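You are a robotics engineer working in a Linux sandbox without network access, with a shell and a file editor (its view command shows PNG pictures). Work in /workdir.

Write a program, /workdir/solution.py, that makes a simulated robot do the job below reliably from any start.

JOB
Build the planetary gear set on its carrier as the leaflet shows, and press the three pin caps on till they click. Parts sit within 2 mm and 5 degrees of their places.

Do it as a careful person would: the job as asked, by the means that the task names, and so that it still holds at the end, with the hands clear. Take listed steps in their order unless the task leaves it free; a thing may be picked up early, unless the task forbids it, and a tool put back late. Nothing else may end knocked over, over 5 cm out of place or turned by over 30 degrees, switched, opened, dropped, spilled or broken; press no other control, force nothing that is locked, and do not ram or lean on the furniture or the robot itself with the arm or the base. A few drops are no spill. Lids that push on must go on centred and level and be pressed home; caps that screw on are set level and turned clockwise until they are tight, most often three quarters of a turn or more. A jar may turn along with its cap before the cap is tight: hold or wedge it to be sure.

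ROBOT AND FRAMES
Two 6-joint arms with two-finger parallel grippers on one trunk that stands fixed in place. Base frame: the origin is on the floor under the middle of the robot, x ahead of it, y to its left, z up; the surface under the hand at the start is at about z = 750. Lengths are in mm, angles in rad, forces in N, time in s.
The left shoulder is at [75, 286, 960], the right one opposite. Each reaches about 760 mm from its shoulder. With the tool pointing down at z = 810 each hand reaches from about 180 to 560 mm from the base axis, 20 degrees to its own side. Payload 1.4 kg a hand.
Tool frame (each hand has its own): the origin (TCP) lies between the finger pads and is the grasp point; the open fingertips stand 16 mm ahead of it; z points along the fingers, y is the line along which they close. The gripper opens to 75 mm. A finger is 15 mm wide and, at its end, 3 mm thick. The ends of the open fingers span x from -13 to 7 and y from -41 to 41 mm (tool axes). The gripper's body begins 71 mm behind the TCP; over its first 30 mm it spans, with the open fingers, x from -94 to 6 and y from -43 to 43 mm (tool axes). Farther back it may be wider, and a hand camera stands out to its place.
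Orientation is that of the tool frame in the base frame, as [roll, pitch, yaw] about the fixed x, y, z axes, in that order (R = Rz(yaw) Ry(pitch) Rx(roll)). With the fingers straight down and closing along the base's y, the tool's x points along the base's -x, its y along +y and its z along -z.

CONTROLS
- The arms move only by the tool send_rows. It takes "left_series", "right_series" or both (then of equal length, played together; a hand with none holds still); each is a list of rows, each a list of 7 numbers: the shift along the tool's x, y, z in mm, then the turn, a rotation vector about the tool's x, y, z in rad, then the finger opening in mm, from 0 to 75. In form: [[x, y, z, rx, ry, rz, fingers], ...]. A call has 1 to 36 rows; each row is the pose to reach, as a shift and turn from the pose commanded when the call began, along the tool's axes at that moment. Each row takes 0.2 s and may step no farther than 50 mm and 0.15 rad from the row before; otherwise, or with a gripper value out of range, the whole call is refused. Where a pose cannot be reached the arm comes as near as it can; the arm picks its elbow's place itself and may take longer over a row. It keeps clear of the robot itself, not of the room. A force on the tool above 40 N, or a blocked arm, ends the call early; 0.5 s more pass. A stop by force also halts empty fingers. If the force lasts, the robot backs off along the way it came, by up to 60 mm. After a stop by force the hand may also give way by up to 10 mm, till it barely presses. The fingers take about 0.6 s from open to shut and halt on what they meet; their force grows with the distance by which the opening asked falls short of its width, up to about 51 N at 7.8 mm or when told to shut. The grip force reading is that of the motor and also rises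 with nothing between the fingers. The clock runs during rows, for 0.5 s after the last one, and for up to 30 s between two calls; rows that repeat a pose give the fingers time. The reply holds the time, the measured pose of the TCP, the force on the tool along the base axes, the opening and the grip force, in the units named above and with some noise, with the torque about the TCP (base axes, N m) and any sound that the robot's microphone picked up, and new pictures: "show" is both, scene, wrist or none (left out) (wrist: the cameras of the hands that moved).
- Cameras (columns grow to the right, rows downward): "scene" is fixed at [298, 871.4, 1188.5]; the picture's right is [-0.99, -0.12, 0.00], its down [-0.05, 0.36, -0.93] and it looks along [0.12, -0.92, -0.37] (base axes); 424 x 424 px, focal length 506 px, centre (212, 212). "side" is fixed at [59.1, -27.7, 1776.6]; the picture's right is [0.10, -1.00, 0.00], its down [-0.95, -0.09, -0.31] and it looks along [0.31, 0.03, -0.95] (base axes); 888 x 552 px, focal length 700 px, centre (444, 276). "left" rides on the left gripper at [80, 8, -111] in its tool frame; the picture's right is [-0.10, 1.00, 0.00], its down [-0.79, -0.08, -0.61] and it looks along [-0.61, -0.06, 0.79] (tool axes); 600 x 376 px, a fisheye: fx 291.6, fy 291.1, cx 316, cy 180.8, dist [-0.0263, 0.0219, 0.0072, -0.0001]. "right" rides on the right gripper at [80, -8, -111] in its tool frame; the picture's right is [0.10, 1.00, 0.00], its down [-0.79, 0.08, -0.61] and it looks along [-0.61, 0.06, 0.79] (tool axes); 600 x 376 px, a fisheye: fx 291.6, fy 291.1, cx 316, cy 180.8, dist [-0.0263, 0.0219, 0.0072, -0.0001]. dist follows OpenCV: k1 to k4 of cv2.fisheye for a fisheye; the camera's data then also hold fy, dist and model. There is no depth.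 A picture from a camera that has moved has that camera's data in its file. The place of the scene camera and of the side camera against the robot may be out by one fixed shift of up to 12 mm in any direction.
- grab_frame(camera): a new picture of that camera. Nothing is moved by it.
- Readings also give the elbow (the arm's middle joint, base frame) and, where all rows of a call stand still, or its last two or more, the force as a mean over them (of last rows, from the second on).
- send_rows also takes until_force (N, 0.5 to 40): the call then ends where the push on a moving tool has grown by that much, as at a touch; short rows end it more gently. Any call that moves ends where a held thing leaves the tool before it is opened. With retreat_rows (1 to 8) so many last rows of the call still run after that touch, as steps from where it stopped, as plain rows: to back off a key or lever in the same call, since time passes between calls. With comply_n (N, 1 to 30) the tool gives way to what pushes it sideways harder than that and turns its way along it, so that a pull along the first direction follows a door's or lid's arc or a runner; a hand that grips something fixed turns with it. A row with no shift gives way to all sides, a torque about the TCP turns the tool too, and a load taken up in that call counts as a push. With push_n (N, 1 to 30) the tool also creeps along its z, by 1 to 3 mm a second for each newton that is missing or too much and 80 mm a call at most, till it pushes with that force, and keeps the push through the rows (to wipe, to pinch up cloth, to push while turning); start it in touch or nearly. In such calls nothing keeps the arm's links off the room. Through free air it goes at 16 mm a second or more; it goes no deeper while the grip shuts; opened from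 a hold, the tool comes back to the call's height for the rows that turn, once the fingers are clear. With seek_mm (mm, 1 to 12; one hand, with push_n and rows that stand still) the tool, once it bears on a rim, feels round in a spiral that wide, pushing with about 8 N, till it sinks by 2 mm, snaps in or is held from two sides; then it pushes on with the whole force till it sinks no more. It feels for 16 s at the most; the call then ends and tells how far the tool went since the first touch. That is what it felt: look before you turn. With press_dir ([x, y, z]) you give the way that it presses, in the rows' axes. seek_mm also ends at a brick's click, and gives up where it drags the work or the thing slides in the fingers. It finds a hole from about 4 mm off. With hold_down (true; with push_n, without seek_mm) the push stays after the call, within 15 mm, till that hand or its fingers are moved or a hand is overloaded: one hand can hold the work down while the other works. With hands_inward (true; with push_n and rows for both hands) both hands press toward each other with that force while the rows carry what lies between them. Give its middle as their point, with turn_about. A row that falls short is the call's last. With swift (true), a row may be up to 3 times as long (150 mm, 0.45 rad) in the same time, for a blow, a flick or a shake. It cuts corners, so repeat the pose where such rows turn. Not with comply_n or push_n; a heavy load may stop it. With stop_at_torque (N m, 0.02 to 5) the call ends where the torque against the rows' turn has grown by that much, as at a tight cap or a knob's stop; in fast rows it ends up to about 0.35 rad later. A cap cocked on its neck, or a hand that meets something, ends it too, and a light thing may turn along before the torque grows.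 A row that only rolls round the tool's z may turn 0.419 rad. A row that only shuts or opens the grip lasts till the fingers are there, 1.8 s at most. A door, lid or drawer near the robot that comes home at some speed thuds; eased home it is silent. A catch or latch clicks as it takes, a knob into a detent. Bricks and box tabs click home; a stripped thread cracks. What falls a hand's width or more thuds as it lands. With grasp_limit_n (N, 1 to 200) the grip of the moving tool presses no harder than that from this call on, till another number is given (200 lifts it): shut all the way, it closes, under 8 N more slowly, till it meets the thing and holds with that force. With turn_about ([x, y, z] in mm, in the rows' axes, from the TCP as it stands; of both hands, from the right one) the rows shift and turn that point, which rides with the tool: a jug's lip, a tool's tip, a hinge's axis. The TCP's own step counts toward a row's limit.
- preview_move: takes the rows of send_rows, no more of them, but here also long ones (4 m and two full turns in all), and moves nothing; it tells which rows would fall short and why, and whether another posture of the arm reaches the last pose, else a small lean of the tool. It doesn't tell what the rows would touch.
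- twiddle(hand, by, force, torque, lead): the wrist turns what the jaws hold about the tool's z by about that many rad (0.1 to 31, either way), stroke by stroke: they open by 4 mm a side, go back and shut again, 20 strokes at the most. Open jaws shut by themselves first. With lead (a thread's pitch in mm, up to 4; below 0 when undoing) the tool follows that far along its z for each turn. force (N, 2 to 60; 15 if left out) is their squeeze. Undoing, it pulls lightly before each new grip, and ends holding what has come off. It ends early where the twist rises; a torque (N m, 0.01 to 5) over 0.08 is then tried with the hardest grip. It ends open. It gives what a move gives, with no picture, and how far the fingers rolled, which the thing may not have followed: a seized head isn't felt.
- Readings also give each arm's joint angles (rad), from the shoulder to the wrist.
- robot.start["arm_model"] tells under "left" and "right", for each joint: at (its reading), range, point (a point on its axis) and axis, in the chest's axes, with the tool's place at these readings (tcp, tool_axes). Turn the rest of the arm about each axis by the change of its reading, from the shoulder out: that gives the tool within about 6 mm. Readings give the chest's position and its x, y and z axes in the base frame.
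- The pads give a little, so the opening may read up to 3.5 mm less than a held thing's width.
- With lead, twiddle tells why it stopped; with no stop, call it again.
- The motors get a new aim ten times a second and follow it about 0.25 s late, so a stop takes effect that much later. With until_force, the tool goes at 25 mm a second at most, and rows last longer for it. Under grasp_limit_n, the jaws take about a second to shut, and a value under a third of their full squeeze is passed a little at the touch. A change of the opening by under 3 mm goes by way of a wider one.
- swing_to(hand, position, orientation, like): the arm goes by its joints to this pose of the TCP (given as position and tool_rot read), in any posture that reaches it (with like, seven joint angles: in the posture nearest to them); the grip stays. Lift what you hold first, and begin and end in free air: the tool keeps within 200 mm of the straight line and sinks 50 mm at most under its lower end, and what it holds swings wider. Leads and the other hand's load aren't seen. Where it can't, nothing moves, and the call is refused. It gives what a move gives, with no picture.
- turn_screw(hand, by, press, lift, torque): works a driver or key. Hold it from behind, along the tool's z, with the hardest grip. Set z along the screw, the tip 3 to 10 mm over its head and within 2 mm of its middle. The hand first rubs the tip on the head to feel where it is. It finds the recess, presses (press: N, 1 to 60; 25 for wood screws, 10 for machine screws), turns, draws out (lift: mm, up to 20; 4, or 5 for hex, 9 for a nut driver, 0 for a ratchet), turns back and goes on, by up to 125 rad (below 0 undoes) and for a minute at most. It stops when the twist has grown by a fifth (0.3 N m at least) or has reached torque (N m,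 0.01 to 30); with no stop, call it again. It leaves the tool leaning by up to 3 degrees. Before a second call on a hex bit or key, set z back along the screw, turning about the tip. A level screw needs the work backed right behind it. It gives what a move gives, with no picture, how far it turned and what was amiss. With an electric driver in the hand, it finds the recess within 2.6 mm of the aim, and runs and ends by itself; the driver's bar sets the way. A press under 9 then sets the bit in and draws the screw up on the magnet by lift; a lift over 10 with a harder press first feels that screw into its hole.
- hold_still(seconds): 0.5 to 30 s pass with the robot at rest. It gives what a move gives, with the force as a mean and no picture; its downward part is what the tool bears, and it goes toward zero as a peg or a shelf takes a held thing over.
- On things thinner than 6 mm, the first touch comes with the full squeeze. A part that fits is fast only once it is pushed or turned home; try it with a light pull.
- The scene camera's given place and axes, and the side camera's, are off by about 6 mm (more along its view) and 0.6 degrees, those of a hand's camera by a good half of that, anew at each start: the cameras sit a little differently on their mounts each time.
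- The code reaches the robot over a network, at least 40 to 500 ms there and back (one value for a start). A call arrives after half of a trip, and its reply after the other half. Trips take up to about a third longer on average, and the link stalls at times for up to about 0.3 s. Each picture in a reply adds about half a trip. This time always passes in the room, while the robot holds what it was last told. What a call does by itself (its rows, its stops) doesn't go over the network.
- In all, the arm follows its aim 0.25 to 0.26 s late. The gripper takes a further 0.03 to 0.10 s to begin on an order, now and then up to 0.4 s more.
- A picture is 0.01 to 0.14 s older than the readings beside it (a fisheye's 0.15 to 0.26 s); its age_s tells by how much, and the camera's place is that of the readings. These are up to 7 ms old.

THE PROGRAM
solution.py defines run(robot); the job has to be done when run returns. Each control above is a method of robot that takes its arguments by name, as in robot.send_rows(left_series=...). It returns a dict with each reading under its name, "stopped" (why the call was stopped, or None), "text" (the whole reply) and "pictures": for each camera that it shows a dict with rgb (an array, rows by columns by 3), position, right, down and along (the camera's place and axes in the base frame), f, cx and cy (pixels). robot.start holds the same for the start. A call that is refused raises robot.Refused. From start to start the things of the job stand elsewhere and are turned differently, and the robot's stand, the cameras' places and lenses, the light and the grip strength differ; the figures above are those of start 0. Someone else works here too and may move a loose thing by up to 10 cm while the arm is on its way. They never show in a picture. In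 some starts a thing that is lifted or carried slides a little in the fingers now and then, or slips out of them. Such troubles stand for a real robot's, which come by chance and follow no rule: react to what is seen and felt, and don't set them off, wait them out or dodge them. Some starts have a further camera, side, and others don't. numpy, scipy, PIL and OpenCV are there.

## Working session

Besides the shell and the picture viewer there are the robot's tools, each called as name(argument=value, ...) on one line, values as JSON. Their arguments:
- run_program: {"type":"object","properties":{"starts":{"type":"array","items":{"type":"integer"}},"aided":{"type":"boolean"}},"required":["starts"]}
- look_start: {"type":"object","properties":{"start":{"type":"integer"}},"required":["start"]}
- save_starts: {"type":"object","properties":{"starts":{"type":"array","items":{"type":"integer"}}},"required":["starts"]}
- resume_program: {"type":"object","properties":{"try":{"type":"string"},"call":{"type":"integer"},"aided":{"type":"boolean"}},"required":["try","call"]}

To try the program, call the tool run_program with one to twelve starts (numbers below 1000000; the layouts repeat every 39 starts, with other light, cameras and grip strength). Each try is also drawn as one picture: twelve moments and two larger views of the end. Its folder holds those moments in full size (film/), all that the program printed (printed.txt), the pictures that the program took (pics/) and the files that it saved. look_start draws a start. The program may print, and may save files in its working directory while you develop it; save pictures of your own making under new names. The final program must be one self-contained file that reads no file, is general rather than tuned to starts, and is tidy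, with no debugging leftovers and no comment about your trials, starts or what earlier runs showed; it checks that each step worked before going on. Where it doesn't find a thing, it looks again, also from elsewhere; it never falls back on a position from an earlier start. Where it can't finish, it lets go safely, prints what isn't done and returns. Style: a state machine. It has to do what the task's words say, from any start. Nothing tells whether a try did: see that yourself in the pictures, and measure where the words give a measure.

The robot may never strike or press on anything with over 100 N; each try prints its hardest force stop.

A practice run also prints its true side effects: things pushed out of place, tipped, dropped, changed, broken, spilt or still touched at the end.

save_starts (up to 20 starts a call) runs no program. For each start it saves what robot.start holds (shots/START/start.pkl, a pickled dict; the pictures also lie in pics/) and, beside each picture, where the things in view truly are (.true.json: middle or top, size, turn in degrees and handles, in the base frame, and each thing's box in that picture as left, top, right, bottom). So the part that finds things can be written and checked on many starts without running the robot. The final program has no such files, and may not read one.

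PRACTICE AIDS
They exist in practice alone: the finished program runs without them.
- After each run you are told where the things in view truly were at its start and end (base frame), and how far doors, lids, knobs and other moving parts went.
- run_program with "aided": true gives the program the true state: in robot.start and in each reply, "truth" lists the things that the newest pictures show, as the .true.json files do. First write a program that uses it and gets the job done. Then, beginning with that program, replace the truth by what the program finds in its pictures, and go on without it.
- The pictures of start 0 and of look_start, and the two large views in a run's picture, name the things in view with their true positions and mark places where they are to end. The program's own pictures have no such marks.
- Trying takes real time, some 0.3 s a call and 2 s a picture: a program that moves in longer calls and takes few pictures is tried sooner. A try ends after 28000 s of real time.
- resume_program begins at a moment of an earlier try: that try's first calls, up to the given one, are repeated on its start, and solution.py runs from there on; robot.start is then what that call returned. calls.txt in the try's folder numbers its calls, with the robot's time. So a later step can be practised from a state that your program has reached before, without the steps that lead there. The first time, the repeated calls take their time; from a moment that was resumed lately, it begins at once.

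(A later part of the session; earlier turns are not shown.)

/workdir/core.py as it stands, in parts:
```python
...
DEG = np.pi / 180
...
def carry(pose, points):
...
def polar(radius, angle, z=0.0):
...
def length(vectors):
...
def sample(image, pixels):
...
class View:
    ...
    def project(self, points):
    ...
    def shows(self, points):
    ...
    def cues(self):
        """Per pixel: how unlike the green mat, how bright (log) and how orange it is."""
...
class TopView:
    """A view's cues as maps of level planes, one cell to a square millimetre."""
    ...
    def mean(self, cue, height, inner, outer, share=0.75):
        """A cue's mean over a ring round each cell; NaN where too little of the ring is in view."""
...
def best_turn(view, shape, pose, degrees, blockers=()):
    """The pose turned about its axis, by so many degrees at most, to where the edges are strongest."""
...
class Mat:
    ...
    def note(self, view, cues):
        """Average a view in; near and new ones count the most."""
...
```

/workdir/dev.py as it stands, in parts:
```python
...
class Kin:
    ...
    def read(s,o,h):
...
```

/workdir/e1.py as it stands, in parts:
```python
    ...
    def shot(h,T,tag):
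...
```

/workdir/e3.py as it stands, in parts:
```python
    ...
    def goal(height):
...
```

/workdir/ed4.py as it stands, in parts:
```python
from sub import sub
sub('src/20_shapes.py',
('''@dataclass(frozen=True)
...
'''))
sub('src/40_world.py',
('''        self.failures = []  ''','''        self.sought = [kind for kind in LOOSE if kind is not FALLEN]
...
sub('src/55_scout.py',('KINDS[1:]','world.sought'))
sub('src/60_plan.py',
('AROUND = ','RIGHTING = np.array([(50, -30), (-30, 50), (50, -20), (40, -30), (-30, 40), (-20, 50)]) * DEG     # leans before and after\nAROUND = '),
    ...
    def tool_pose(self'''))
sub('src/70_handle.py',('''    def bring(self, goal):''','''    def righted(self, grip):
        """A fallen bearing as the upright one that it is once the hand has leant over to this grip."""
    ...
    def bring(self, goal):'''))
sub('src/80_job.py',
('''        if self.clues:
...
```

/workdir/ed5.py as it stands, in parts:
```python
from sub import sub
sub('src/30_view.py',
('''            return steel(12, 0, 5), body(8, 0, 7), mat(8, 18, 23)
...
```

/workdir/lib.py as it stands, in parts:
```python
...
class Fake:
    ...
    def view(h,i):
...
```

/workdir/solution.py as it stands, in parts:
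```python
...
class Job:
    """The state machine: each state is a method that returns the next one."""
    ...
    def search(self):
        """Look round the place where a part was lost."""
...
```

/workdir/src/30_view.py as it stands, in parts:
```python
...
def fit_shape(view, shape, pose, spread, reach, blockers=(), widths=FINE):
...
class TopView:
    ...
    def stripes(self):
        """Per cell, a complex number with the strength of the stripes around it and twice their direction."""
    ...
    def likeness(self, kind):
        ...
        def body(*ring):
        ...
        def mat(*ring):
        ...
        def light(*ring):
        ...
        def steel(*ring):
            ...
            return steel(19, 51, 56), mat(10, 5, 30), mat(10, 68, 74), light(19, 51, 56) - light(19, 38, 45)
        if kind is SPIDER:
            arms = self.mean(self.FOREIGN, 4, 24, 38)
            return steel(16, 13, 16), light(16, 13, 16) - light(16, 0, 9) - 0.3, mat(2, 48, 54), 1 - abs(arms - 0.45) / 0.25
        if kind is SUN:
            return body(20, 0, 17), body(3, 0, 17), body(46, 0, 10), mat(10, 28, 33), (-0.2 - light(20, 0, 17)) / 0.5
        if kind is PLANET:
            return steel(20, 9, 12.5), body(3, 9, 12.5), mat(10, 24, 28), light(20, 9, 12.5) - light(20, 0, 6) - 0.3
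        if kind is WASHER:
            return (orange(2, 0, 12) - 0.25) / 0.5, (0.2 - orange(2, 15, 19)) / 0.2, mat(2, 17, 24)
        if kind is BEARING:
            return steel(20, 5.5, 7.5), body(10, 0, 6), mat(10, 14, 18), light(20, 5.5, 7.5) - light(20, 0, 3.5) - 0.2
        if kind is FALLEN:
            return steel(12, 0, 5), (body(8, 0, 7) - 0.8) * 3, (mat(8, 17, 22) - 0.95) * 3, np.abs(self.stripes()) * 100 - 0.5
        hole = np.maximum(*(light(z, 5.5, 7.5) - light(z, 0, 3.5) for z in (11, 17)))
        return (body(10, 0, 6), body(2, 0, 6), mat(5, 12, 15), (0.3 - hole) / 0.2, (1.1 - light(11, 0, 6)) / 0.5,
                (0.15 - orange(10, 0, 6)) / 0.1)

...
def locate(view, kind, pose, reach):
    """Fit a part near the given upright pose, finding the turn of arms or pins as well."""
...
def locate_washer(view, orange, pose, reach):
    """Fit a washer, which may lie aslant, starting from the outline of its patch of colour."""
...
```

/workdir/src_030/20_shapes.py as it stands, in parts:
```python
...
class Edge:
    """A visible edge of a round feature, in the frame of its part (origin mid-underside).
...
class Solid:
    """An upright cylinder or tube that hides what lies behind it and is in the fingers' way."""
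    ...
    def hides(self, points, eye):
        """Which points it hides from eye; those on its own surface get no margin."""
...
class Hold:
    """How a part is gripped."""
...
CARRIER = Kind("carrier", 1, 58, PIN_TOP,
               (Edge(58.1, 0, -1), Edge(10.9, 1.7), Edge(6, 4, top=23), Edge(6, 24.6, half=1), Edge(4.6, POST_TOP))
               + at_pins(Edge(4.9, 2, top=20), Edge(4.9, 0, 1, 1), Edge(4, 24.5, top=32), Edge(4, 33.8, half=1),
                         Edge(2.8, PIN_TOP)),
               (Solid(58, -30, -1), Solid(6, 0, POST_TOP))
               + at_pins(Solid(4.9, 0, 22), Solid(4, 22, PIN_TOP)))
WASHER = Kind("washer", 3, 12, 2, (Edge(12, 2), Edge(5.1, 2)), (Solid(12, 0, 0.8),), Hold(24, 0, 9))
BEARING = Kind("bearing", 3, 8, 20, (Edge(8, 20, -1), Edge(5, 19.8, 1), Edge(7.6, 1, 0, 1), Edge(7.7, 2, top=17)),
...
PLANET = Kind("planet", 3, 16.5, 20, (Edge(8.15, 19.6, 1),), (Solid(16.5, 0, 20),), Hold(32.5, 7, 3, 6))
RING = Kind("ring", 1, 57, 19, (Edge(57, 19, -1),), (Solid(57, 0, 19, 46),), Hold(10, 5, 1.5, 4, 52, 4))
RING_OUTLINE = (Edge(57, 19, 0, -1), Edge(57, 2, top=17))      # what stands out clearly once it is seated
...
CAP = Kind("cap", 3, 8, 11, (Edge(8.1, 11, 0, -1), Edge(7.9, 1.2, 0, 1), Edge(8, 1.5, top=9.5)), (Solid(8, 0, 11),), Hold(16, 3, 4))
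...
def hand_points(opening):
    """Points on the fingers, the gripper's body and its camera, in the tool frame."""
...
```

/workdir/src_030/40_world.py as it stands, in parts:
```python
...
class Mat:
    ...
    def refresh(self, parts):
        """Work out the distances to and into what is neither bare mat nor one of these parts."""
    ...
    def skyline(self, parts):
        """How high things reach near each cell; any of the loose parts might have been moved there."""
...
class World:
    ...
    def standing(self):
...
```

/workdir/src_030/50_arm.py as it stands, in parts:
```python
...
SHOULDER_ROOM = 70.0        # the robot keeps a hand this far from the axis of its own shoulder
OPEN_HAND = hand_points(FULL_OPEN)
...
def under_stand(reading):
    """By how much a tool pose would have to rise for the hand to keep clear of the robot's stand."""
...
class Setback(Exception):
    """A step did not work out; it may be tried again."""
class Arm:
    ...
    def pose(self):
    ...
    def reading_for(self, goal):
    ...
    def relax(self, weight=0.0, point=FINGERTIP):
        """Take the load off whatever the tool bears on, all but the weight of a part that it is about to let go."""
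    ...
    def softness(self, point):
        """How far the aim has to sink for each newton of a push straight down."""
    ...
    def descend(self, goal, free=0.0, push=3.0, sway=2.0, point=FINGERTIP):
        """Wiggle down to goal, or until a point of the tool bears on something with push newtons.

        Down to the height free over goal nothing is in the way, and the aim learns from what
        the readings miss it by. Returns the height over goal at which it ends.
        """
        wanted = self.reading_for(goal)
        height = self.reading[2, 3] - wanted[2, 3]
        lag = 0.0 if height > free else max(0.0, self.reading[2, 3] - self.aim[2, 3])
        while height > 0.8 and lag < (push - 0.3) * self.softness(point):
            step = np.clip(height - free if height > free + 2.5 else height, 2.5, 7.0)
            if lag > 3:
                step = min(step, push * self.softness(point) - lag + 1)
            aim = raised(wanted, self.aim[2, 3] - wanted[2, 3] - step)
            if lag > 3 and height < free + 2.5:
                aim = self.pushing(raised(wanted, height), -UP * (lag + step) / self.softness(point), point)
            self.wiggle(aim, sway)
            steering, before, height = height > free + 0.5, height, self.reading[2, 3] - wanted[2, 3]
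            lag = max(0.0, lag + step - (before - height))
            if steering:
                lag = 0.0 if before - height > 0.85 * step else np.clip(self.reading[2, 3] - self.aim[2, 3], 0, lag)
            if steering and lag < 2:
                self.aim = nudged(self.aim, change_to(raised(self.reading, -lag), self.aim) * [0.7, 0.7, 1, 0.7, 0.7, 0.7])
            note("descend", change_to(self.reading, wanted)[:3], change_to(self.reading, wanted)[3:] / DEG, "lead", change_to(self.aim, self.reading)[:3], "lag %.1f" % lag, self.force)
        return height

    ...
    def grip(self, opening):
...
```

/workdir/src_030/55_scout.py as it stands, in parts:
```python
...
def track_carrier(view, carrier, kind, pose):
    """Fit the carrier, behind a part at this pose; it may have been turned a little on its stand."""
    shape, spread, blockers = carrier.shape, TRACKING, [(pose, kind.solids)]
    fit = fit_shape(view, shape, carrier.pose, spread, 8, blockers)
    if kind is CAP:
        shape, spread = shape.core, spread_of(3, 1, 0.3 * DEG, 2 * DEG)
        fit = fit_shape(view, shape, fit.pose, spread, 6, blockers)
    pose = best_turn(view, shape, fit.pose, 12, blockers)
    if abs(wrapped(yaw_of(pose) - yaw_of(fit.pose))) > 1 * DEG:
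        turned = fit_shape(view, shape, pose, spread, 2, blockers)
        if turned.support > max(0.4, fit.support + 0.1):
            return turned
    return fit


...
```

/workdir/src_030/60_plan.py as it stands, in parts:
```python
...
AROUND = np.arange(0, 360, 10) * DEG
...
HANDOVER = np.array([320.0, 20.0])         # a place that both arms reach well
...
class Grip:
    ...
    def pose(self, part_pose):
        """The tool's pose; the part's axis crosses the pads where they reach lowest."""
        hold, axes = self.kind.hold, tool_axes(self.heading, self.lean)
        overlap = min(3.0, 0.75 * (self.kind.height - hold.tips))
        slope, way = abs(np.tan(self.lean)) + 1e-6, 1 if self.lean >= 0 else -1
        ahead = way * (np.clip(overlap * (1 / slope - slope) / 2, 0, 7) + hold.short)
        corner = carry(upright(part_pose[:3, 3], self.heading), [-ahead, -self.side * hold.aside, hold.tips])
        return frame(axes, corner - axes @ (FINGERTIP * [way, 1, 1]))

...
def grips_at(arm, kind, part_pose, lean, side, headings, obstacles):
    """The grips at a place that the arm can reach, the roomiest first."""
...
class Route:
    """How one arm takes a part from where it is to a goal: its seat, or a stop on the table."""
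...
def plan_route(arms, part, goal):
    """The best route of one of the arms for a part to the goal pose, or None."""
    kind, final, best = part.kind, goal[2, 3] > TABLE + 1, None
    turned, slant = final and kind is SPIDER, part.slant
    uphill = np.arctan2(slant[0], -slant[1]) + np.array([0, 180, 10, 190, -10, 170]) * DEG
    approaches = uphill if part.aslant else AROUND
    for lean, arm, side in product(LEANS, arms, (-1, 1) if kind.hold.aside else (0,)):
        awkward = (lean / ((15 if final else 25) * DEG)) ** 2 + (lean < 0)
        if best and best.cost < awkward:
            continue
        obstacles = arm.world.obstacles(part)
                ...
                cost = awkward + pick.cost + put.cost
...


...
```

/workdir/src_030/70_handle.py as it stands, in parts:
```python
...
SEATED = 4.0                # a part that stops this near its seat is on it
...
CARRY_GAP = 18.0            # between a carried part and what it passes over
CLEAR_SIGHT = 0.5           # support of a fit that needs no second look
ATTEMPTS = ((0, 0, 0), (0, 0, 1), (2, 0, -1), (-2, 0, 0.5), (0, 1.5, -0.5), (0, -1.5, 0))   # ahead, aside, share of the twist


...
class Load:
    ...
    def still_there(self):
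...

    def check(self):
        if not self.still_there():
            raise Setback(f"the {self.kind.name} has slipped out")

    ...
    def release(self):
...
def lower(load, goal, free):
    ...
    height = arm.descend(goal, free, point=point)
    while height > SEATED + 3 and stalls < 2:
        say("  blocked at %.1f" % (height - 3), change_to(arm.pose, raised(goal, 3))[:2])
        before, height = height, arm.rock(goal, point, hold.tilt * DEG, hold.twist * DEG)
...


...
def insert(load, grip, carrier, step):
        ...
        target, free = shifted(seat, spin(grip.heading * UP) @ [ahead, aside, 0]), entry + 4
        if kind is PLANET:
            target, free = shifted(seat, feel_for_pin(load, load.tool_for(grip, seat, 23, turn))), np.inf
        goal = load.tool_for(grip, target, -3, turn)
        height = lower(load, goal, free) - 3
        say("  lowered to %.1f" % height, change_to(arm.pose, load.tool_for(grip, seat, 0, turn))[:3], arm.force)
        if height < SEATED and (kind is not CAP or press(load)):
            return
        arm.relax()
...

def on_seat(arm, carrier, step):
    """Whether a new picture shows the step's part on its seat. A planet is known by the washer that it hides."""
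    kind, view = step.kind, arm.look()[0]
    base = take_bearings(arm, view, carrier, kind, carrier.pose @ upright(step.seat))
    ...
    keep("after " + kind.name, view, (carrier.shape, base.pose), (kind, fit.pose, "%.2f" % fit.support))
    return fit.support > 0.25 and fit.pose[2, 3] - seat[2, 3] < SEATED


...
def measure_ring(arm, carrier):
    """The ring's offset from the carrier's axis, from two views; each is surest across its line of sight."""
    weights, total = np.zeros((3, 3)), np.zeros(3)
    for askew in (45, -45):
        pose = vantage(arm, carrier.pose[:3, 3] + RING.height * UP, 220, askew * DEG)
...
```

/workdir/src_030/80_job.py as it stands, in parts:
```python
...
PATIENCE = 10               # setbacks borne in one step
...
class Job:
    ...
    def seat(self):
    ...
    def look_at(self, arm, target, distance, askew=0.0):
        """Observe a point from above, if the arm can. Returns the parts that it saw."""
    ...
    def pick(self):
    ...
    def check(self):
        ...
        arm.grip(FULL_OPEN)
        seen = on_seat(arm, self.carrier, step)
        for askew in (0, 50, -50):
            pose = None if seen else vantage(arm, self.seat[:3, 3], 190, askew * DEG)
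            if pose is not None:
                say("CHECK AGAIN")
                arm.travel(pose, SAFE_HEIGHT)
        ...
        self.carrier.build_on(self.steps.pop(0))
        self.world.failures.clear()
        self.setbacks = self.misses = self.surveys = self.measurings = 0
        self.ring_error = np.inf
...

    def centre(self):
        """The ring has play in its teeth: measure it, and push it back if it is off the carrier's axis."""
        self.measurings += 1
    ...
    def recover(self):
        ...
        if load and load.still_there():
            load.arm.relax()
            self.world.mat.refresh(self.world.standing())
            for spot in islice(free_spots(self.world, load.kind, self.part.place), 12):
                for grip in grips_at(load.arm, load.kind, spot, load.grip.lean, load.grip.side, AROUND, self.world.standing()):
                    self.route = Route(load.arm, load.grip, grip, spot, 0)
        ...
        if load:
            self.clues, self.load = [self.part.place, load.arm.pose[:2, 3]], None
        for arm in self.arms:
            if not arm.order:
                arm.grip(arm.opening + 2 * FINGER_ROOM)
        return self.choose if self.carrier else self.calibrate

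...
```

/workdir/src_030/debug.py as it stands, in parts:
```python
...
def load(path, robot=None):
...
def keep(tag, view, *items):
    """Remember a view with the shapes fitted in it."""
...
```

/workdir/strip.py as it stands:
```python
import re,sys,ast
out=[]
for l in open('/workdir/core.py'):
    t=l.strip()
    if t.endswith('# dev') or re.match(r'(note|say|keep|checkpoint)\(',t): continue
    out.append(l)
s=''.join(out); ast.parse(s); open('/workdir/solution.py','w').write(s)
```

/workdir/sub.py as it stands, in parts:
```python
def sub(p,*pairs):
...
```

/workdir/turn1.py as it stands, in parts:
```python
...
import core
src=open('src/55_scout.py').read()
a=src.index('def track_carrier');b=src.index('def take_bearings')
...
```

```bash
cd /workdir; python3 - <<'E'
from sub import sub
sub('src/55_scout.py',('best_turn(view, shape, fit.pose, 12, blockers)','best_turn(view, shape, fit.pose, 36, blockers)'),
 ('it may have been turned a little on its stand','it may have been turned on its stand'))
sub('src/20_shapes.py',('Hold(24, 0, 9))','Hold(24, 0, 9, short=1.8))'))
sub('src/60_plan.py',('way * (np.clip(overlap * (1 / slope - slope) / 2, 0, 7) + hold.short)','way * min(7.0, max(0.0, overlap * (1 / slope - slope) / 2) + hold.short)'),
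 ('** 2 + (lean < 0)\n','** 2 + (lean < 0) + 2 * (kind is WASHER and abs(lean) > 25 * DEG)\n'))
sub('src/50_arm.py',
('''        the readings miss it by. Returns the height over goal at which it ends.
        """
        wanted = self.reading_for(goal)
''','''        the readings miss it by. It also ends if the fingers lose their part. Returns its height over goal.
        """
        wanted, width = self.reading_for(goal), self.opening
'''),
('while height > 0.8 and lag < (push - 0.3) * self.softness(point):','while height > 0.8 and lag < (push - 0.3) * self.softness(point) and self.opening > width - 6:'))
sub('src/70_handle.py',
('''    while height > SEATED + 3 and stalls < 2:
''','''    while height > SEATED + 3 and stalls < 2 and load.still_there():
'''),
('''    """Whether a new picture shows the step's part on its seat. A planet is known by the washer that it hides."""
''','''    """How well a new picture shows the step's part on its seat. A planet has to hide the washer under it."""
'''),
('''    if kind is PLANET:
        washer = carry(seat, polar(10.3, AROUND))
        orange = sample(view.cues()[..., TopView.ORANGE], view.project(washer))
        note("seated?", kind.name, "base %.2f" % base.support, "shown %.2f orange %.2f" % (view.shows(washer).mean(), np.mean(orange > 0.5)))
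        keep("after " + kind.name, view, (carrier.shape, base.pose), (kind, seat))
        return view.shows(washer).mean() > 0.6 and np.mean(orange > 0.5) < 0.1
''',''),
('''    return fit.support > 0.25 and fit.pose[2, 3] - seat[2, 3] < SEATED
''','''    if kind is PLANET:
        washer = carry(seat, polar(10.3, AROUND))
        orange = sample(view.cues()[..., TopView.ORANGE], view.project(washer))
        return max(fit.support, LIKELY) * (view.shows(washer).mean() > 0.6 and np.mean(orange > 0.5) < 0.1)
    return fit.support * (fit.pose[2, 3] - seat[2, 3] < SEATED)
'''),
('''CLEAR_SIGHT = 0.5           # support of a fit that needs no second look
''','''CLEAR_SIGHT = 0.5           # support of a fit that needs no second look
LIKELY, SURE = 0.25, 0.4    # support that shows a part on its seat: one that was put there, one that fell
'''))
sub('src/80_job.py',
('''    def check(self):
''','''    def check(self, needed=LIKELY):
'''),
('''        seen = on_seat(arm, self.carrier, step)
        for askew''','''        seen = on_seat(arm, self.carrier, step) >= needed
        for askew'''),
('''                seen = on_seat(arm, self.carrier, step)
        if not seen:
            self.clues = [self.carrier.place]
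            raise Setback(f"the {step.kind.name} has not stayed on its seat")
''','''                seen = on_seat(arm, self.carrier, step) >= needed
        if not seen:
            self.clues.append(self.carrier.place)
            raise Setback(f"the {step.kind.name} is not on its seat")
'''),
('''        self.world.failures.clear()
''','''        self.world.failures, self.clues = [], []
'''),
('''    def centre(self):
''','''    def check_fallen(self):
        """A part that was lost over the carrier may have slid down onto its seat."""
        self.look_at(self.route.arm, self.seat[:3, 3], 230)
        return self.check(SURE)

    def centre(self):
'''),
('''            self.clues, self.load = [self.part.place, load.arm.pose[:2, 3]], None
''','''            self.clues, self.load = [self.part.place, load.arm.pose[:2, 3]], None
            load.release()
            if load.kind is not CAP and length(self.clues[-1] - self.carrier.place) < CARRIER.radius:
                return self.check_fallen
'''))
E
grep -n "descend(" src/*.py | cut -c1-170; ls runs/031_start344/ck_*; ls runs/031_start347/ck_* runs/031_start349/ck_*; cat dev_run.py
```

```text
src/50_arm.py:138:    def descend(self, goal, free=0.0, push=3.0, sway=2.0, point=FINGERTIP):
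src/70_handle.py:108:        arm.descend(raised(goal, -6), free=10, push=2.5, sway=1.2)
src/70_handle.py:109:    elif arm.descend(goal, sway=1.5) > 4:
src/70_handle.py:131:    arm.descend(load.tool_for(grip, spot, -6), free=10, push=2, sway=1.2, point=load.held[:3, 3])
src/70_handle.py:141:    arm.descend(hover, free=11, point=point)
src/70_handle.py:153:    height = arm.descend(goal, free, point=point)
src/70_handle.py:158:            height = arm.descend(goal, np.inf, point=point)
src/70_handle.py:183:        arm.descend(load.tool_for(grip, carrier.pose @ upright(step.seat), entry + 8))
src/70_handle.py:248:    if arm.descend(start, sway=1.5) > 5:
src/80_job.py:219:            load.arm.descend(raised(load.arm.pose, TABLE - load.arm.pose[2, 3]), free=np.inf)
runs/031_start344/ck_111.pkl
runs/031_start344/ck_126.pkl
runs/031_start344/ck_133.pkl
runs/031_start344/ck_156.pkl
runs/031_start344/ck_164.pkl
runs/031_start344/ck_180.pkl
runs/031_start344/ck_201.pkl
runs/031_start344/ck_207.pkl
runs/031_start344/ck_222.pkl
runs/031_start344/ck_235.pkl
runs/031_start344/ck_243.pkl
runs/031_start344/ck_251.pkl
runs/031_start344/ck_294.pkl
runs/031_start344/ck_342.pkl
runs/031_start344/ck_388.pkl
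runs/031_start344/ck_75.pkl
runs/031_start344/ck_90.pkl
runs/031_start347/ck_113.pkl
runs/031_start347/ck_128.pkl
runs/031_start347/ck_149.pkl
runs/031_start347/ck_166.pkl
runs/031_start347/ck_186.pkl
runs/031_start347/ck_201.pkl
runs/031_start347/ck_222.pkl
runs/031_start347/ck_235.pkl
runs/031_start347/ck_255.pkl
runs/031_start347/ck_269.pkl
runs/031_start347/ck_288.pkl
runs/031_start347/ck_303.pkl
runs/031_start347/ck_333.pkl
runs/031_start347/ck_339.pkl
runs/031_start347/ck_384.pkl
runs/031_start347/ck_434.pkl
runs/031_start347/ck_480.pkl
runs/031_start347/ck_69.pkl
runs/031_start347/ck_85.pkl
runs/031_start347/ck_87.pkl
runs/031_start347/ck_90.pkl
runs/031_start349/ck_103.pkl
runs/031_start349/ck_109.pkl
runs/031_start349/ck_116.pkl
runs/031_start349/ck_123.pkl
runs/031_start349/ck_138.pkl
runs/031_start349/ck_156.pkl
runs/031_start349/ck_159.pkl
runs/031_start349/ck_165.pkl
runs/031_start349/ck_168.pkl
runs/031_start349/ck_174.pkl
runs/031_start349/ck_219.pkl
runs/031_start349/ck_221.pkl
runs/031_start349/ck_227.pkl
runs/031_start349/ck_230.pkl
runs/031_start349/ck_236.pkl
runs/031_start349/ck_283.pkl
runs/031_start349/ck_329.pkl
runs/031_start349/ck_71.pkl
runs/031_start349/ck_85.pkl
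CK = None
def checkpoint(job, state):
    note('STATE', state.__name__)
    if state.__name__ in ('choose', 'place', 'centre'): dump((job, state.__name__), 'ck_%d.pkl' % job.robot.n)
def resumed(job): return getattr(job, job.resume) if hasattr(job, 'resume') else None
def run(robot):
    robot = Spy(robot); t = time.time()
    try:
        if CK:
            job, job.resume = load(CK, robot); robot.n = int(CK.split('_')[-1][:-4])
        else:
            job = Job(robot)
        job.run()
    finally:
        save(start=dict(robot.start, pictures={k: bare(v) for k, v in robot.start['pictures'].items()}), world=job.world); print('left to do', len(job.steps), 'real %.0f' % (time.time() - t))
```

```bash
cd /workdir; python3 - <<'E'
from sub import sub
sub('src/50_arm.py',('wanted, width = self.reading_for(goal), self.opening\n','wanted, width = self.reading_for(goal), self.opening * (not self.order)\n'))
E
cat > cfg.py <<'E'
CK='/workdir/runs/031_start344/ck_222.pkl'
_choose=Job.choose
def choose(self):
    return self.finish if len(self.steps)<=11 else _choose(self)
Job.choose=choose
E
./build.sh dev_run.py cfg.py; python3 -c "import ast;ast.parse(open('solution.py').read())"; cat build.sh
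```

```text
#!/bin/bash
# build.sh [experiment.py]
cd /workdir; cat src/[0-9]*.py > core.py
if [ -n "$1" ]; then cat core.py src/debug.py "$@" > solution.py; else python3 strip.py; fi
python3 -c "import ast;ast.parse(open('/workdir/solution.py').read())"
```

resume_program(try="runs/031_start344", call=222)

```text
start 344: the program ran to its end; ended at 796 s after 74 calls; force stops 0; side effects: none; picture: runs/032_start344/film.png
truly, at the start (base frame, mm): pinion washer middle [534.0, -55.0, 751.0], turned -81.0 degrees; needle bearing middle [665.0, 167.0, 760.0], turned -86.0 degrees; planet pinion middle [617.0, 220.0, 760.0], turned 126.0 degrees; pinion washer middle [344.0, -20.0, 751.0], turned -108.0 degrees; needle bearing middle [671.0, 119.0, 760.0], turned -175.0 degrees; planet pinion middle [361.0, 65.0, 760.0], turned 46.0 degrees; pinion washer middle [493.0, -159.0, 751.0], turned -88.0 degrees; needle bearing middle [628.0, -97.0, 760.0], turned -134.0 degrees; planet pinion middle [624.0, -206.0, 760.0], turned 46.0 degrees; sun pinion middle [426.0, 171.0, 773.0], turned -175.0 degrees; ring gear middle [630.0, 347.0, 759.0], turned -12.0 degrees; carrier spider middle [455.0, 259.0, 758.0], turned -1.0 degrees; pin cap middle [554.0, -293.0, 755.0], turned -135.0 degrees; pin cap middle [433.0, -72.0, 755.0], turned 92.0 degrees; pin cap middle [433.0, -135.0, 755.0], turned 30.0 degrees; red plug middle [410.0, -362.0, 758.0], turned 0.0 degrees
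truly, at the end (base frame, mm): pinion washer middle [517.0, 131.0, 781.0], turned -7.0 degrees; needle bearing middle [665.0, 167.0, 760.0], turned -86.0 degrees; planet pinion middle [617.0, 220.0, 760.0], turned 126.0 degrees; pinion washer middle [574.0, 133.0, 781.0], turned -25.0 degrees; needle bearing middle [671.0, 119.0, 760.0], turned -175.0 degrees; planet pinion middle [361.0, 65.0, 760.0], turned 46.0 degrees; pinion washer middle [546.0, 82.0, 781.0], turned 14.0 degrees; needle bearing middle [573.0, 132.0, 792.0], turned -3.0 degrees; planet pinion middle [624.0, -206.0, 760.0], turned 46.0 degrees; sun pinion middle [426.0, 171.0, 773.0], turned -175.0 degrees; ring gear middle [630.0, 347.0, 759.0], turned -12.0 degrees; carrier spider middle [455.0, 259.0, 758.0], turned -1.0 degrees; pin cap middle [554.0, -293.0, 755.0], turned -135.0 degrees; pin cap middle [433.0, -72.0, 755.0], turned 92.0 degrees; pin cap middle [433.0, -135.0, 755.0], turned 30.0 degrees; red plug middle [410.0, -362.0, 758.0], turned 0.0 degrees
Setback: the washer has slipped out
left to do 11 real 146
```

```bash
cd /workdir; cut -c1-160 runs/032_start344/notes.txt | head -50
```

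```text
0 STATE place
0 low 0.64 [835, 834, 834, 834, 834, 834, 834, 833, 833, 843, 852, 852, 851, 851] high 873
224 held -0.2:0.89 [0.05 0.05] [ 0.01 -0.56  0.  ]
224 carrier [0.49 0.38 0.26] [-0.39  0.12  0.72] 0.79 0.67
225 descend [0.89 0.2  5.18] [-0.1  -0.02 -0.08] lead [-0.27 -0.06  0.  ] lag 0.0 [ 0.2 -0.1  1. ]
226 descend [-1.51  0.6  -2.22] [ 0.02  0.31 -0.08] lead [ 0.45 -0.18  0.  ] lag 0.0 [-0.6  0.2  0.2]
227 held -0.2:0.81 [0.04 0.04] [-0.04 -0.48  0.01]
227 carrier [-0.34 -1.07  0.09] [-0.04  0.02  0.08] 0.73 0.72
228 descend [ 1.71  0.17 39.95] [-0.06  0.07 -0.22] lead [-0.51 -0.05 -0.95] lag 1.0 [ 1.1 -0.9  0.1]
229 descend [ 1.21 -0.93 33.55] [-0.23 -0.18  0.47] lead [-0.36  0.28  0.  ] lag 0.0 [0.9 0.3 2.2]
229 SETBACK the washer has slipped out
229 STATE recover
231 STATE check_fallen
236 carrier [0.02 0.15 0.18] [0.   0.12 0.91] 0.69 0.85
236 seated? washer base 0.69 -1.1:0.76 0.79
236 STATE choose
236 STATE inspect
240 inspected bearing [626.31 -91.68 750.  ] 4.0 [0. 0. 0.] 1
240 STATE pick
240 * STEP 3 bearing [626.31 -91.68 750.  ] right lean 40 pick 20 put 80 cost 2.7 via [356.   0.]
242 pregrasp bearing [ 2.33 -0.32  0.17] 0.76 1.00
243 descend [-0.89  0.74 21.98] [0.   0.23 0.11] lead [ 0.27 -0.22  0.  ] lag 0.0 [ 0.1  0.3 -0.2]
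244 descend [-0.89 -0.26 14.58] [-0.02  0.28 -0.  ] lead [0.27 0.08 0.  ] lag 0.0 [-1.6  0.   0.9]
245 descend [-0.09  2.14  8.98] [ 0.01 -0.02  0.1 ] lead [ 0.03 -0.64 -1.4 ] lag 1.4 [2.2 0.5 0.6]
246 descend [ 1.51 -1.16  3.38] [ 0.12 -0.28 -0.08] lead [-1.51  1.16 -2.8 ] lag 2.8 [-0.4 -0.2 -0.1]
247 descend [ 1.11 -1.96 -1.12] [ 0.12 -0.28 -0.02] lead [-0.33  0.59  0.  ] lag 0.0 [-0.5 -0.3  0.6]
248 gripped 14.3 [ 1.53 -1.17 -1.62] held [10.79  0.   20.55]
249 gauge [-3.83 -0.39  3.04] [ 0.11 -0.11 -0.09] 0.63 0.62
251 STATE set_aside
252 low 0.59 [836, 836, 836, 837, 837, 837, 837, 837, 837, 837, 837, 837, 837, 837, 837, 837] high 882
254 held 0.0:0.58 -2.9:0.26 -5.9:0.14 -8.6:0.08 [-0.15  0.03] [-0.03 -0.01  0.  ]
255 descend [ 1.21 -0.39 19.75] [-0.09  0.18 -0.28] lead [-0.36  0.12  0.  ] lag 0.0 [-0.6 -0.3  0.8]
256 descend [-0.59 -0.79 11.95] [-0.2   0.23 -0.13] lead [0.18 0.24 0.  ] lag 0.0 [-0.3  0.2  0.2]
257 descend [1.01 1.31 6.05] [ 0.21 -0.25  0.07] lead [-0.3  -0.39 -1.1 ] lag 1.1 [ 0.7 -0.1  1.1]
258 descend [1.11 0.71 3.45] [ 0.35 -0.49  0.06] lead [-1.11 -0.71 -4.55] lag 4.5 [-1.  -1.4  2.7]
259 descend [0.01 1.61 3.55] [ 0.26 -0.3   0.21] lead [-6.39 -8.34 -7.96] lag 8.1 [-0.5 -0.3  0.9]
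261 STATE choose
261 STATE inspect
264 inspected bearing [353.9   -4.92 750.  ] 4.0 [0. 0. 0.] 1
264 STATE pick
264 * STEP 3 bearing [353.9   -4.92 750.  ] left lean 30 pick 290 put 0 cost 4.1 
266 pregrasp bearing [1.14 0.24 0.24] 0.73 1.00
267 descend [-1.38  0.98 22.16] [0.42 0.05 0.19] lead [ 0.41 -0.29  0.  ] lag 0.0 [-0.5  0.3  0.4]
268 descend [ 0.42 -0.92 16.46] [-0.08 -0.08  0.07] lead [-0.13  0.28 -1.3 ] lag 1.3 [-0.3 -0.4  0.2]
269 descend [-0.38 -0.62  9.46] [-0.15 -0.22 -0.39] lead [0.11 0.19 0.  ] lag 0.0 [-0.3  0.   1.1]
270 descend [-0.48  0.68  1.26] [ 0.09  0.22 -0.22] lead [ 0.14 -0.2   0.  ] lag 0.0 [-0.1  1.1 -0.2]
271 descend [-0.08  0.18 -1.24] [ 0.17  0.32 -0.07] lead [ 0.02 -0.05  0.  ] lag 0.0 [ 0.3 -0.6 -0.3]
272 gripped 14.5 [ 0.12 -0.12 -1.56] held [ 8.11  0.   21.97]
273 gauge [-0.5   0.07  0.23] [ 0.17 -0.39 -0.08] 0.56 0.61
275 STATE place
```

```bash
cd /workdir; rm -rf src_032; cp -r src src_032; ./build.sh; wc -l solution.py; awk 'length>125{print FILENAME": "FNR": "length}' solution.py; grep -n "note(\|say(\|keep(\|checkpoint\|# dev\|resumed\|open(\|pickle" solution.py; python3 - <<'E'
import ast,builtins,re,symtable
src=open('/workdir/solution.py').read()
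t=ast.parse(src)
# undefined globals
top=symtable.symtable(src,'s','exec')
G={s.get_name() for s in top.get_symbols() if s.is_assigned() or s.is_imported() or s.is_namespace()}
used=set()
def walk(tb):
    for s in tb.get_symbols():
        if s.is_global() and s.is_referenced() or (tb is top and s.is_referenced()):
            used.add(s.get_name())
            if s.get_name() not in G and not hasattr(builtins,s.get_name()): print('undefined',s.get_name(),tb.get_name())
        if tb.get_type()=='function' and s.is_local() and not s.is_referenced() and not s.get_name().startswith(('_','.')):
            if not any(s.get_name() in [x.get_name() for x in c.get_symbols()] for c in tb.get_children()): print('unused local',s.get_name(),tb.get_name())
    for c in tb.get_children(): walk(c)
walk(top)
print('unused globals',G-used)
for n in ast.walk(t):
    if isinstance(n,ast.ClassDef):
        for f in n.body:
            if isinstance(f,ast.FunctionDef) and not f.name.startswith('__') and not re.search(r'\.'+f.name+r'\b',src): print('unused method',n.name,f.name)
E
```

```text
1879 solution.py
solution.py: 300: 132
solution.py: 335: 128
solution.py: 532: 127
solution.py: 569: 126
solution.py: 584: 126
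solution.py: 633: 134
solution.py: 670: 132
solution.py: 671: 126
solution.py: 742: 126
solution.py: 833: 131
solution.py: 956: 126
solution.py: 1382: 127
solution.py: 1409: 128
solution.py: 1423: 126
solution.py: 1485: 127
solution.py: 1629: 128
solution.py: 1689: 128
solution.py: 1847: 127
740:    def note(self, view, cues):
913:        self._note(robot.start)
919:    def _note(self, reply):
980:            self._note(reply)
1207:    world.mat.note(view, top.cues)
unused local thick hand_points
unused local view fit_fingers
unused local at lambda
unused local pose best_turn
unused local part obstacles
unused local self add_sight
unused local sway wiggle
unused local change wiggle
unused local self swing
unused local pace swing
unused local index swing
unused local lean plan_push
unused local spread watch
unused globals {'run'}
```

```bash
cd /workdir; awk 'length>125{print FNR": "$0}' solution.py; cat strip.py; python3 --version
```

```text
300: CAP = Kind("cap", 3, 8, 11, (Edge(8.1, 11, 0, -1), Edge(7.9, 1.2, 0, 1), Edge(8, 1.5, top=9.5)), (Solid(8, 0, 11),), Hold(16, 3, 4))
335:         back, thick = np.interp(z, [-66, -45, -14, 16], [-55, -50, -28, -7]), np.interp(z, [-48, -35, -4, 16], [26, 19, 6.5, 3])
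532:             cues = cv2.remap(self.cues, sample(coarse, (self.cells - self.cells[0, 0])[..., ::-1] / 4), None, cv2.INTER_LINEAR)
569:             return body(30, 45, 55), mat(0, 84, 92), light(30, 45, 55) - light(30, 61, 65) - 0.1, orange(8, 62, 72) * 20 - 0.3
584:             return steel(12, 0, 5), (body(8, 0, 7) - 0.8) * 3, (mat(8, 17, 22) - 0.95) * 3, np.abs(self.stripes()) * 100 - 0.5
633:     if not 90 < wide < 112 or narrow > 0.8 * wide or not view.shows(centre + polar(15, np.arange(8) * np.pi / 4)[:, :2] @ axes).all():
670:             fit = locate_washer(view, top.cues[..., top.ORANGE], pose, reach) if kind is WASHER else locate(view, kind, pose, reach)
671:             if kind in (CAP, FALLEN):       # partly lost in their own shadows, these show better as blots than by their edges
742:         foreign, _, _, clear = cv2.split(cv2.remap(cues, view.project(self.CELLS).astype(np.float32), None, cv2.INTER_LINEAR))
833:             shot.sights = [(owner, point @ spin(angle * UP) if owner is part else point, ray) for owner, point, ray in shot.sights]
956:         return not under_stand(reading) and length((carry(reading, OPEN_HAND) - self.chain.base)[:, :2]).min() > SHOULDER_ROOM
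1382:                     cost = pick.cost + put.cost + 20 * (np.pi / 2 - abs(after - before)) + length(spot[:2, 3] - HANDOVER) / 100
1409:         grips = [grip for side in (-1, 1) for grip in grips_at(arm, RING, beside, lean, side, [bearing + side * np.pi / 2], [])]
1423: ATTEMPTS = ((0, 0, 0), (0, 0, 1), (2, 0, -1), (-2, 0, 0.5), (0, 1.5, -0.5), (0, -1.5, 0))   # ahead, aside, share of the twist
1485:         points, skyline = np.vstack([hand_points(arm.opening), carry(self.held, underside)]), mat.skyline(arm.world.standing())
1629:             ring = fit_shape(view, replace(carrier.shape, edges=RING_OUTLINE), core, spread_of(3, 0.02, 0.01 * DEG, 2 * DEG), 7)
1689:                 state = self.recover if self.setbacks < PATIENCE + 3 else self.give_up if self.setbacks < PATIENCE + 6 else None
1847:                 for grip in grips_at(load.arm, load.kind, spot, load.grip.lean, load.grip.side, AROUND, self.world.standing()):
import re,sys,ast
out=[]
for l in open('/workdir/core.py'):
    t=l.strip()
    if t.endswith('# dev') or re.match(r'(note|say|keep|checkpoint)\(',t): continue
    out.append(l)
s=''.join(out); ast.parse(s); open('/workdir/solution.py','w').write(s)
Python 3.13.15
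```

```bash
cd /workdir; python3 - <<'E'
from sub import sub
sub('src/20_shapes.py',
('Edge(8, 1.5, top=9.5)), (Solid(8, 0, 11),), Hold(16, 3, 4))','Edge(8, 1.5, top=9.5)),\n           (Solid(8, 0, 11),), Hold(16, 3, 4))'),
('back, thick = np.interp(z, [-66, -45, -14, 16], [-55, -50, -28, -7]), np.interp(z, [-48, -35, -4, 16], [26, 19, 6.5, 3])',
 'back = np.interp(z, [-66, -45, -14, 16], [-55, -50, -28, -7])\n        thick = np.interp(z, [-48, -35, -4, 16], [26, 19, 6.5, 3])'))
sub('src/30_view.py',
('            cues = cv2.remap(self.cues, sample(coarse, (self.cells - self.cells[0, 0])[..., ::-1] / 4), None, cv2.INTER_LINEAR)\n',
 '            pixels = sample(coarse, (self.cells - self.cells[0, 0])[..., ::-1] / 4)\n            cues = cv2.remap(self.cues, pixels, None, cv2.INTER_LINEAR)\n'),
('return body(30, 45, 55), mat(0, 84, 92), light(30, 45, 55) - light(30, 61, 65) - 0.1, orange(8, 62, 72) * 20 - 0.3',
 'return (body(30, 45, 55), mat(0, 84, 92), light(30, 45, 55) - light(30, 61, 65) - 0.1,\n                    orange(8, 62, 72) * 20 - 0.3)'),
('return steel(12, 0, 5), (body(8, 0, 7) - 0.8) * 3, (mat(8, 17, 22) - 0.95) * 3, np.abs(self.stripes()) * 100 - 0.5',
 'return (steel(12, 0, 5), (body(8, 0, 7) - 0.8) * 3, (mat(8, 17, 22) - 0.95) * 3,\n                    np.abs(self.stripes()) * 100 - 0.5)'),
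('    if not 90 < wide < 112 or narrow > 0.8 * wide or not view.shows(centre + polar(15, np.arange(8) * np.pi / 4)[:, :2] @ axes).all():',
 '    whole = view.shows(centre + polar(15, np.arange(8) * np.pi / 4)[:, :2] @ axes).all()\n    if not (whole and 90 < wide < 112 and narrow <= 0.8 * wide):'),
('''            fit = locate_washer(view, top.cues[..., top.ORANGE], pose, reach) if kind is WASHER else locate(view, kind, pose, reach)
''','''            if kind is WASHER:
                fit = locate_washer(view, top.cues[..., top.ORANGE], pose, reach)
            else:
                fit = locate(view, kind, pose, reach)
'''),
('# partly lost in their own shadows, these show better as blots than by their edges','# partly lost in their shadows, these show better as blots than by edges'))
sub('src/40_world.py',
('        foreign, _, _, clear = cv2.split(cv2.remap(cues, view.project(self.CELLS).astype(np.float32), None, cv2.INTER_LINEAR))\n',
 '        pixels = view.project(self.CELLS).astype(np.float32)\n        foreign, _, _, clear = cv2.split(cv2.remap(cues, pixels, None, cv2.INTER_LINEAR))\n'),
('point, ray) for owner, point, ray in shot.sights]','point, ray)\n                           for owner, point, ray in shot.sights]'))
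sub('src/50_arm.py',
('        return not under_stand(reading) and length((carry(reading, OPEN_HAND) - self.chain.base)[:, :2]).min() > SHOULDER_ROOM',
 '        from_shoulder = length((carry(reading, OPEN_HAND) - self.chain.base)[:, :2]).min()\n        return not under_stand(reading) and from_shoulder > SHOULDER_ROOM'))
sub('src/60_plan.py',
('''                    cost = pick.cost + put.cost + 20 * (np.pi / 2 - abs(after - before)) + length(spot[:2, 3] - HANDOVER) / 100
                    routes.append(Route(arm, pick, put, spot, cost))
''','''                    awkward = 20 * (np.pi / 2 - abs(after - before)) + length(spot[:2, 3] - HANDOVER) / 100
                    routes.append(Route(arm, pick, put, spot, awkward + pick.cost + put.cost))
'''),
('[grip for side in (-1, 1) for grip in grips_at(arm, RING','[grip for side in (-1, 1)\n                 for grip in grips_at(arm, RING'))
sub('src/70_handle.py',
('(0, -1.5, 0))   # ahead, aside, share of the twist','(0, -1.5, 0))    # ahead, aside, twist'),
('        points, skyline = np.vstack([hand_points(arm.opening), carry(self.held, underside)]), mat.skyline(arm.world.standing())',
 '        points = np.vstack([hand_points(arm.opening), carry(self.held, underside)])\n        skyline = mat.skyline(arm.world.standing())'),
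('''    weights, total = np.zeros((3, 3)), np.zeros(3)
''','''    outline, weights, total = replace(carrier.shape, edges=RING_OUTLINE), np.zeros((3, 3)), np.zeros(3)
'''),
('ring = fit_shape(view, replace(carrier.shape, edges=RING_OUTLINE), core,','ring = fit_shape(view, outline, core,'))
sub('src/80_job.py',
('''                state = self.recover if self.setbacks < PATIENCE + 3 else self.give_up if self.setbacks < PATIENCE + 6 else None
''','''                if self.setbacks >= PATIENCE + 6:
                    return
                state = self.recover if self.setbacks < PATIENCE + 3 else self.give_up
'''),
('''            load.arm.relax()
            self.world.mat.refresh(self.world.standing())
''','''            load.arm.relax()
            obstacles = self.world.standing()
            self.world.mat.refresh(obstacles)
'''),
('load.grip.side, AROUND, self.world.standing()):','load.grip.side, AROUND, obstacles):'))
E
./build.sh; awk 'length>125{print FNR": "$0}' solution.py; sed -n '/^# -* the job/,$p' solution.py
```

```text
# ---------------------------------------------------------------- the job

PATIENCE = 10               # setbacks borne in one step
MISSES = 6                  # parts of the map that may fail to show before the table is surveyed anew
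SURVEYS = 3                 # such surveys for one step
TOLERANCE = 2.0             # how far off its place a part may end
CENTRED = 1.1               # a ring that is farther off is pushed back
MEASURINGS = 5              # of the ring, with a push between one and the next


class Job:
    """The state machine: each state is a method that returns the next one."""

    def __init__(self, robot):
        self.robot, self.world = robot, World()
        self.arms = [Arm(robot, hand, self.world) for hand in HANDS]
        self.steps, self.parked, self.clues = list(LEAFLET), [], []
        self.setbacks = self.misses = self.surveys = self.measurings = 0
        self.carrier = self.part = self.route = self.load = None
        self.ring_error = np.inf

    def run(self):
        state = self.calibrate
        while state:
            try:
                state = state()
            except (Setback, self.robot.Refused, np.linalg.LinAlgError) as trouble:
                print("Setback:", trouble)
                self.setbacks += 1
                if self.setbacks >= PATIENCE + 6:
                    return
                state = self.recover if self.setbacks < PATIENCE + 3 else self.give_up

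    @property
    def seat(self):
        return self.carrier.pose @ upright(self.steps[0].seat)

    def park(self, arm):
        if arm not in self.parked:
            side = 1 if arm.hand == "left" else -1
            arm.travel(frame(tool_axes(side * 30 * DEG, 10 * DEG), [280, side * 420, 1000]), SAFE_HEIGHT)
            self.parked.append(arm)

    def use(self, arm):
        """Clear the way for this arm."""
        for other in self.arms:
            if other is not arm:
                self.park(other)
        self.parked = [other for other in self.parked if other is not arm]
        return arm

    def look_at(self, arm, target, distance, askew=0.0):
        """Observe a point from above, if the arm can. Returns the parts that it saw."""
        pose = vantage(arm, target, distance, askew)
        if pose is None:
            return []
        self.use(arm).travel(pose, SAFE_HEIGHT)
        if arm.order < FULL_OPEN:
            arm.grip(FULL_OPEN)
        return observe(arm)

    def all_found(self, kind):
        return sum(part.belief > 1 for part in self.world.of_kind(kind)) >= sum(step.kind is kind for step in self.steps)

    # ------------------------------------------------------------ states

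    def calibrate(self):
        for arm in self.arms:
            self.carrier = calibrate_arm(self.use(arm), self.carrier)
        return self.survey

    def survey(self):
        for arm in reversed(self.arms):
            survey_side(self.use(arm), self.surveys)
        return self.choose

    def choose(self):
        """Settle on the part for the next step."""
        if (not self.steps or self.steps[0].kind is SPIDER) and self.ring_error > CENTRED and self.measurings < MEASURINGS:
            return self.centre
        if not self.steps:
            return self.finish
        if self.setbacks >= PATIENCE:
            return self.give_up
        kind = self.steps[0].kind
        kinds = (kind, FALLEN) if kind is BEARING and not self.all_found(kind) else (kind,)
        self.world.sought = [other for other in LOOSE if other is not FALLEN or other in kinds]
        if self.clues:
            return self.search
        for self.part in self.world.of_kind(*kinds) if self.misses < MISSES else ():
            self.route = plan(self.arms, self.part, self.seat)
            if self.route:
                return self.inspect
        self.misses, self.surveys = 0, self.surveys + 1
        return self.survey if self.surveys <= SURVEYS else self.give_up

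    def search(self):
        """Look round the place where a part was lost."""
        target = np.array([*self.clues.pop(), TABLE])
        arm = min(self.arms, key=lambda arm: length(target - arm.chain.base) - 80 * (arm not in self.parked))
        for distance, askew in ((300, 0), (260, 45), (260, -45)):
            if not self.all_found(self.steps[0].kind):
                self.look_at(arm, target, distance, askew * DEG)
        return self.choose

    def inspect(self):
        """Make sure from close by that the part is what and where the map says; a washer's slant takes two views."""
        part, arm, sightings = self.part, self.route.arm, 0
        for askew in (0, 40, -40):
            sightings += part in self.look_at(arm, part.pose[:3, 3], 215, askew * DEG)
            sure = sightings > (part.kind is WASHER) and part.belief > 1.5
            if sure or not part.present:
                break
        self.route = sure and plan(self.arms, part, self.seat)
        if self.route:
            return self.pick
        part.present, self.clues, self.misses = False, [part.place], self.misses + 1
        return self.choose

    def pick(self):
        arm, part = self.use(self.route.arm), self.part
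        self.world.failures.append((part.place, self.route.pick.heading))
        self.load = pick_up(arm, self.route.pick, part)
        part.present = False
        self.world.mat.vacate(part)
        arm.relax()
        arm.shift(25 * UP, 6)
        self.load.check()
        self.load.gauge()
        if part.kind is FALLEN:
            self.load = self.load.righted(self.route.put)
        return self.place if self.route.final else self.set_aside

    def set_aside(self):
        pose = set_down(self.load, self.route.put, self.route.goal)
        self.world.parts.append(Part(self.load.kind, pose, belief=5, handed=True))
        self.load = None
        return self.choose

    def place(self):
        load, arm, step = self.load, self.load.arm, self.steps[0]
        self.world.failures.append((self.seat[:2, 3], self.route.put.heading))
        insert(load, self.route.put, self.carrier, step)
        load.release()
        self.load = None
        arm.shift((step.entry - step.seat[2] + 20) * UP, 8)
        return self.check

    def check(self, needed=LIKELY):
        """See that the part has stayed on its seat, from other sides if need be."""
        step, arm = self.steps[0], self.route.arm
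        arm.grip(FULL_OPEN)
        seen = on_seat(arm, self.carrier, step) >= needed
        for askew in (0, 50, -50):
            pose = None if seen else vantage(arm, self.seat[:3, 3], 190, askew * DEG)
            if pose is not None:
                arm.travel(pose, SAFE_HEIGHT)
                seen = on_seat(arm, self.carrier, step) >= needed
        if not seen:
            self.clues.append(self.carrier.place)
            raise Setback(f"the {step.kind.name} is not on its seat")
        self.carrier.build_on(self.steps.pop(0))
        self.world.failures, self.clues = [], []
        self.setbacks = self.misses = self.surveys = self.measurings = 0
        self.ring_error = np.inf
        return self.choose

    def check_fallen(self):
        """A part that was lost over the carrier may have slid down onto its seat."""
        self.look_at(self.route.arm, self.seat[:3, 3], 230)
        return self.check(SURE)

    def centre(self):
        """The ring has play in its teeth: measure it, and push it back if it is off the carrier's axis."""
        self.measurings += 1
        offset = measure_ring(self.use(self.route.arm), self.carrier)
        self.ring_error = length(offset)
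        if self.ring_error > CENTRED and self.measurings < MEASURINGS:
            arm, start, shift = plan_push(self.arms, self.carrier, offset)
            push_ring(self.use(arm), start, self.carrier, shift)
        return self.choose

    def recover(self):
        """Get a hand that still holds its part rid of it, and begin the step anew."""
        load = self.load
        if load and load.still_there():
            load.arm.relax()
            obstacles = self.world.standing()
            self.world.mat.refresh(obstacles)
            for spot in islice(free_spots(self.world, load.kind, self.part.place), 12):
                for grip in grips_at(load.arm, load.kind, spot, load.grip.lean, load.grip.side, AROUND, obstacles):
                    self.route = Route(load.arm, load.grip, grip, spot, 0)
                    return self.set_aside
            raise Setback(f"there is no place for the {load.kind.name}")
        if load:
            self.clues, self.load = [self.part.place, load.arm.pose[:2, 3]], None
            load.release()
            if load.kind is not CAP and length(self.clues[-1] - self.carrier.place) < CARRIER.radius:
                return self.check_fallen
        for arm in self.arms:
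            if not arm.order:
                arm.grip(arm.opening + 2 * FINGER_ROOM)
        return self.choose if self.carrier else self.calibrate

    def give_up(self):
        if self.load:
            load, self.load = self.load, None
            load.arm.descend(raised(load.arm.pose, TABLE - load.arm.pose[2, 3]), free=np.inf)
            load.release()
        return self.finish

    def finish(self):
        for arm in self.arms:
            self.park(arm)


def run(robot):
    job = Job(robot)
    job.run()
    for step in job.steps:
        print(f"Not done: a {step.kind.name} is not in its place")
    if job.ring_error > TOLERANCE:
        print("Not done: the ring has not been seen centred")
```

```bash
cd /workdir; rm -rf src_033; cp -r src src_033; cp solution.py solution_033.py; OMP_NUM_THREADS=1 timeout 300 python3 w3.py runs/031_start349 | cut -c1-300; python3 -c "import solution; print('imports')"
```

```text
runs/031_start349 52 ->51 ->44 ->50 ->51 ->- ->- ->- ->47 ->- ->46 46>51 ->48 ->- ->51 ->50 ->50 ->53 ->50 ->- ->49 ->50 ->52 ->45 45>49 ->51 ->46 ->49 ->52 ->52 ->52
imports
```

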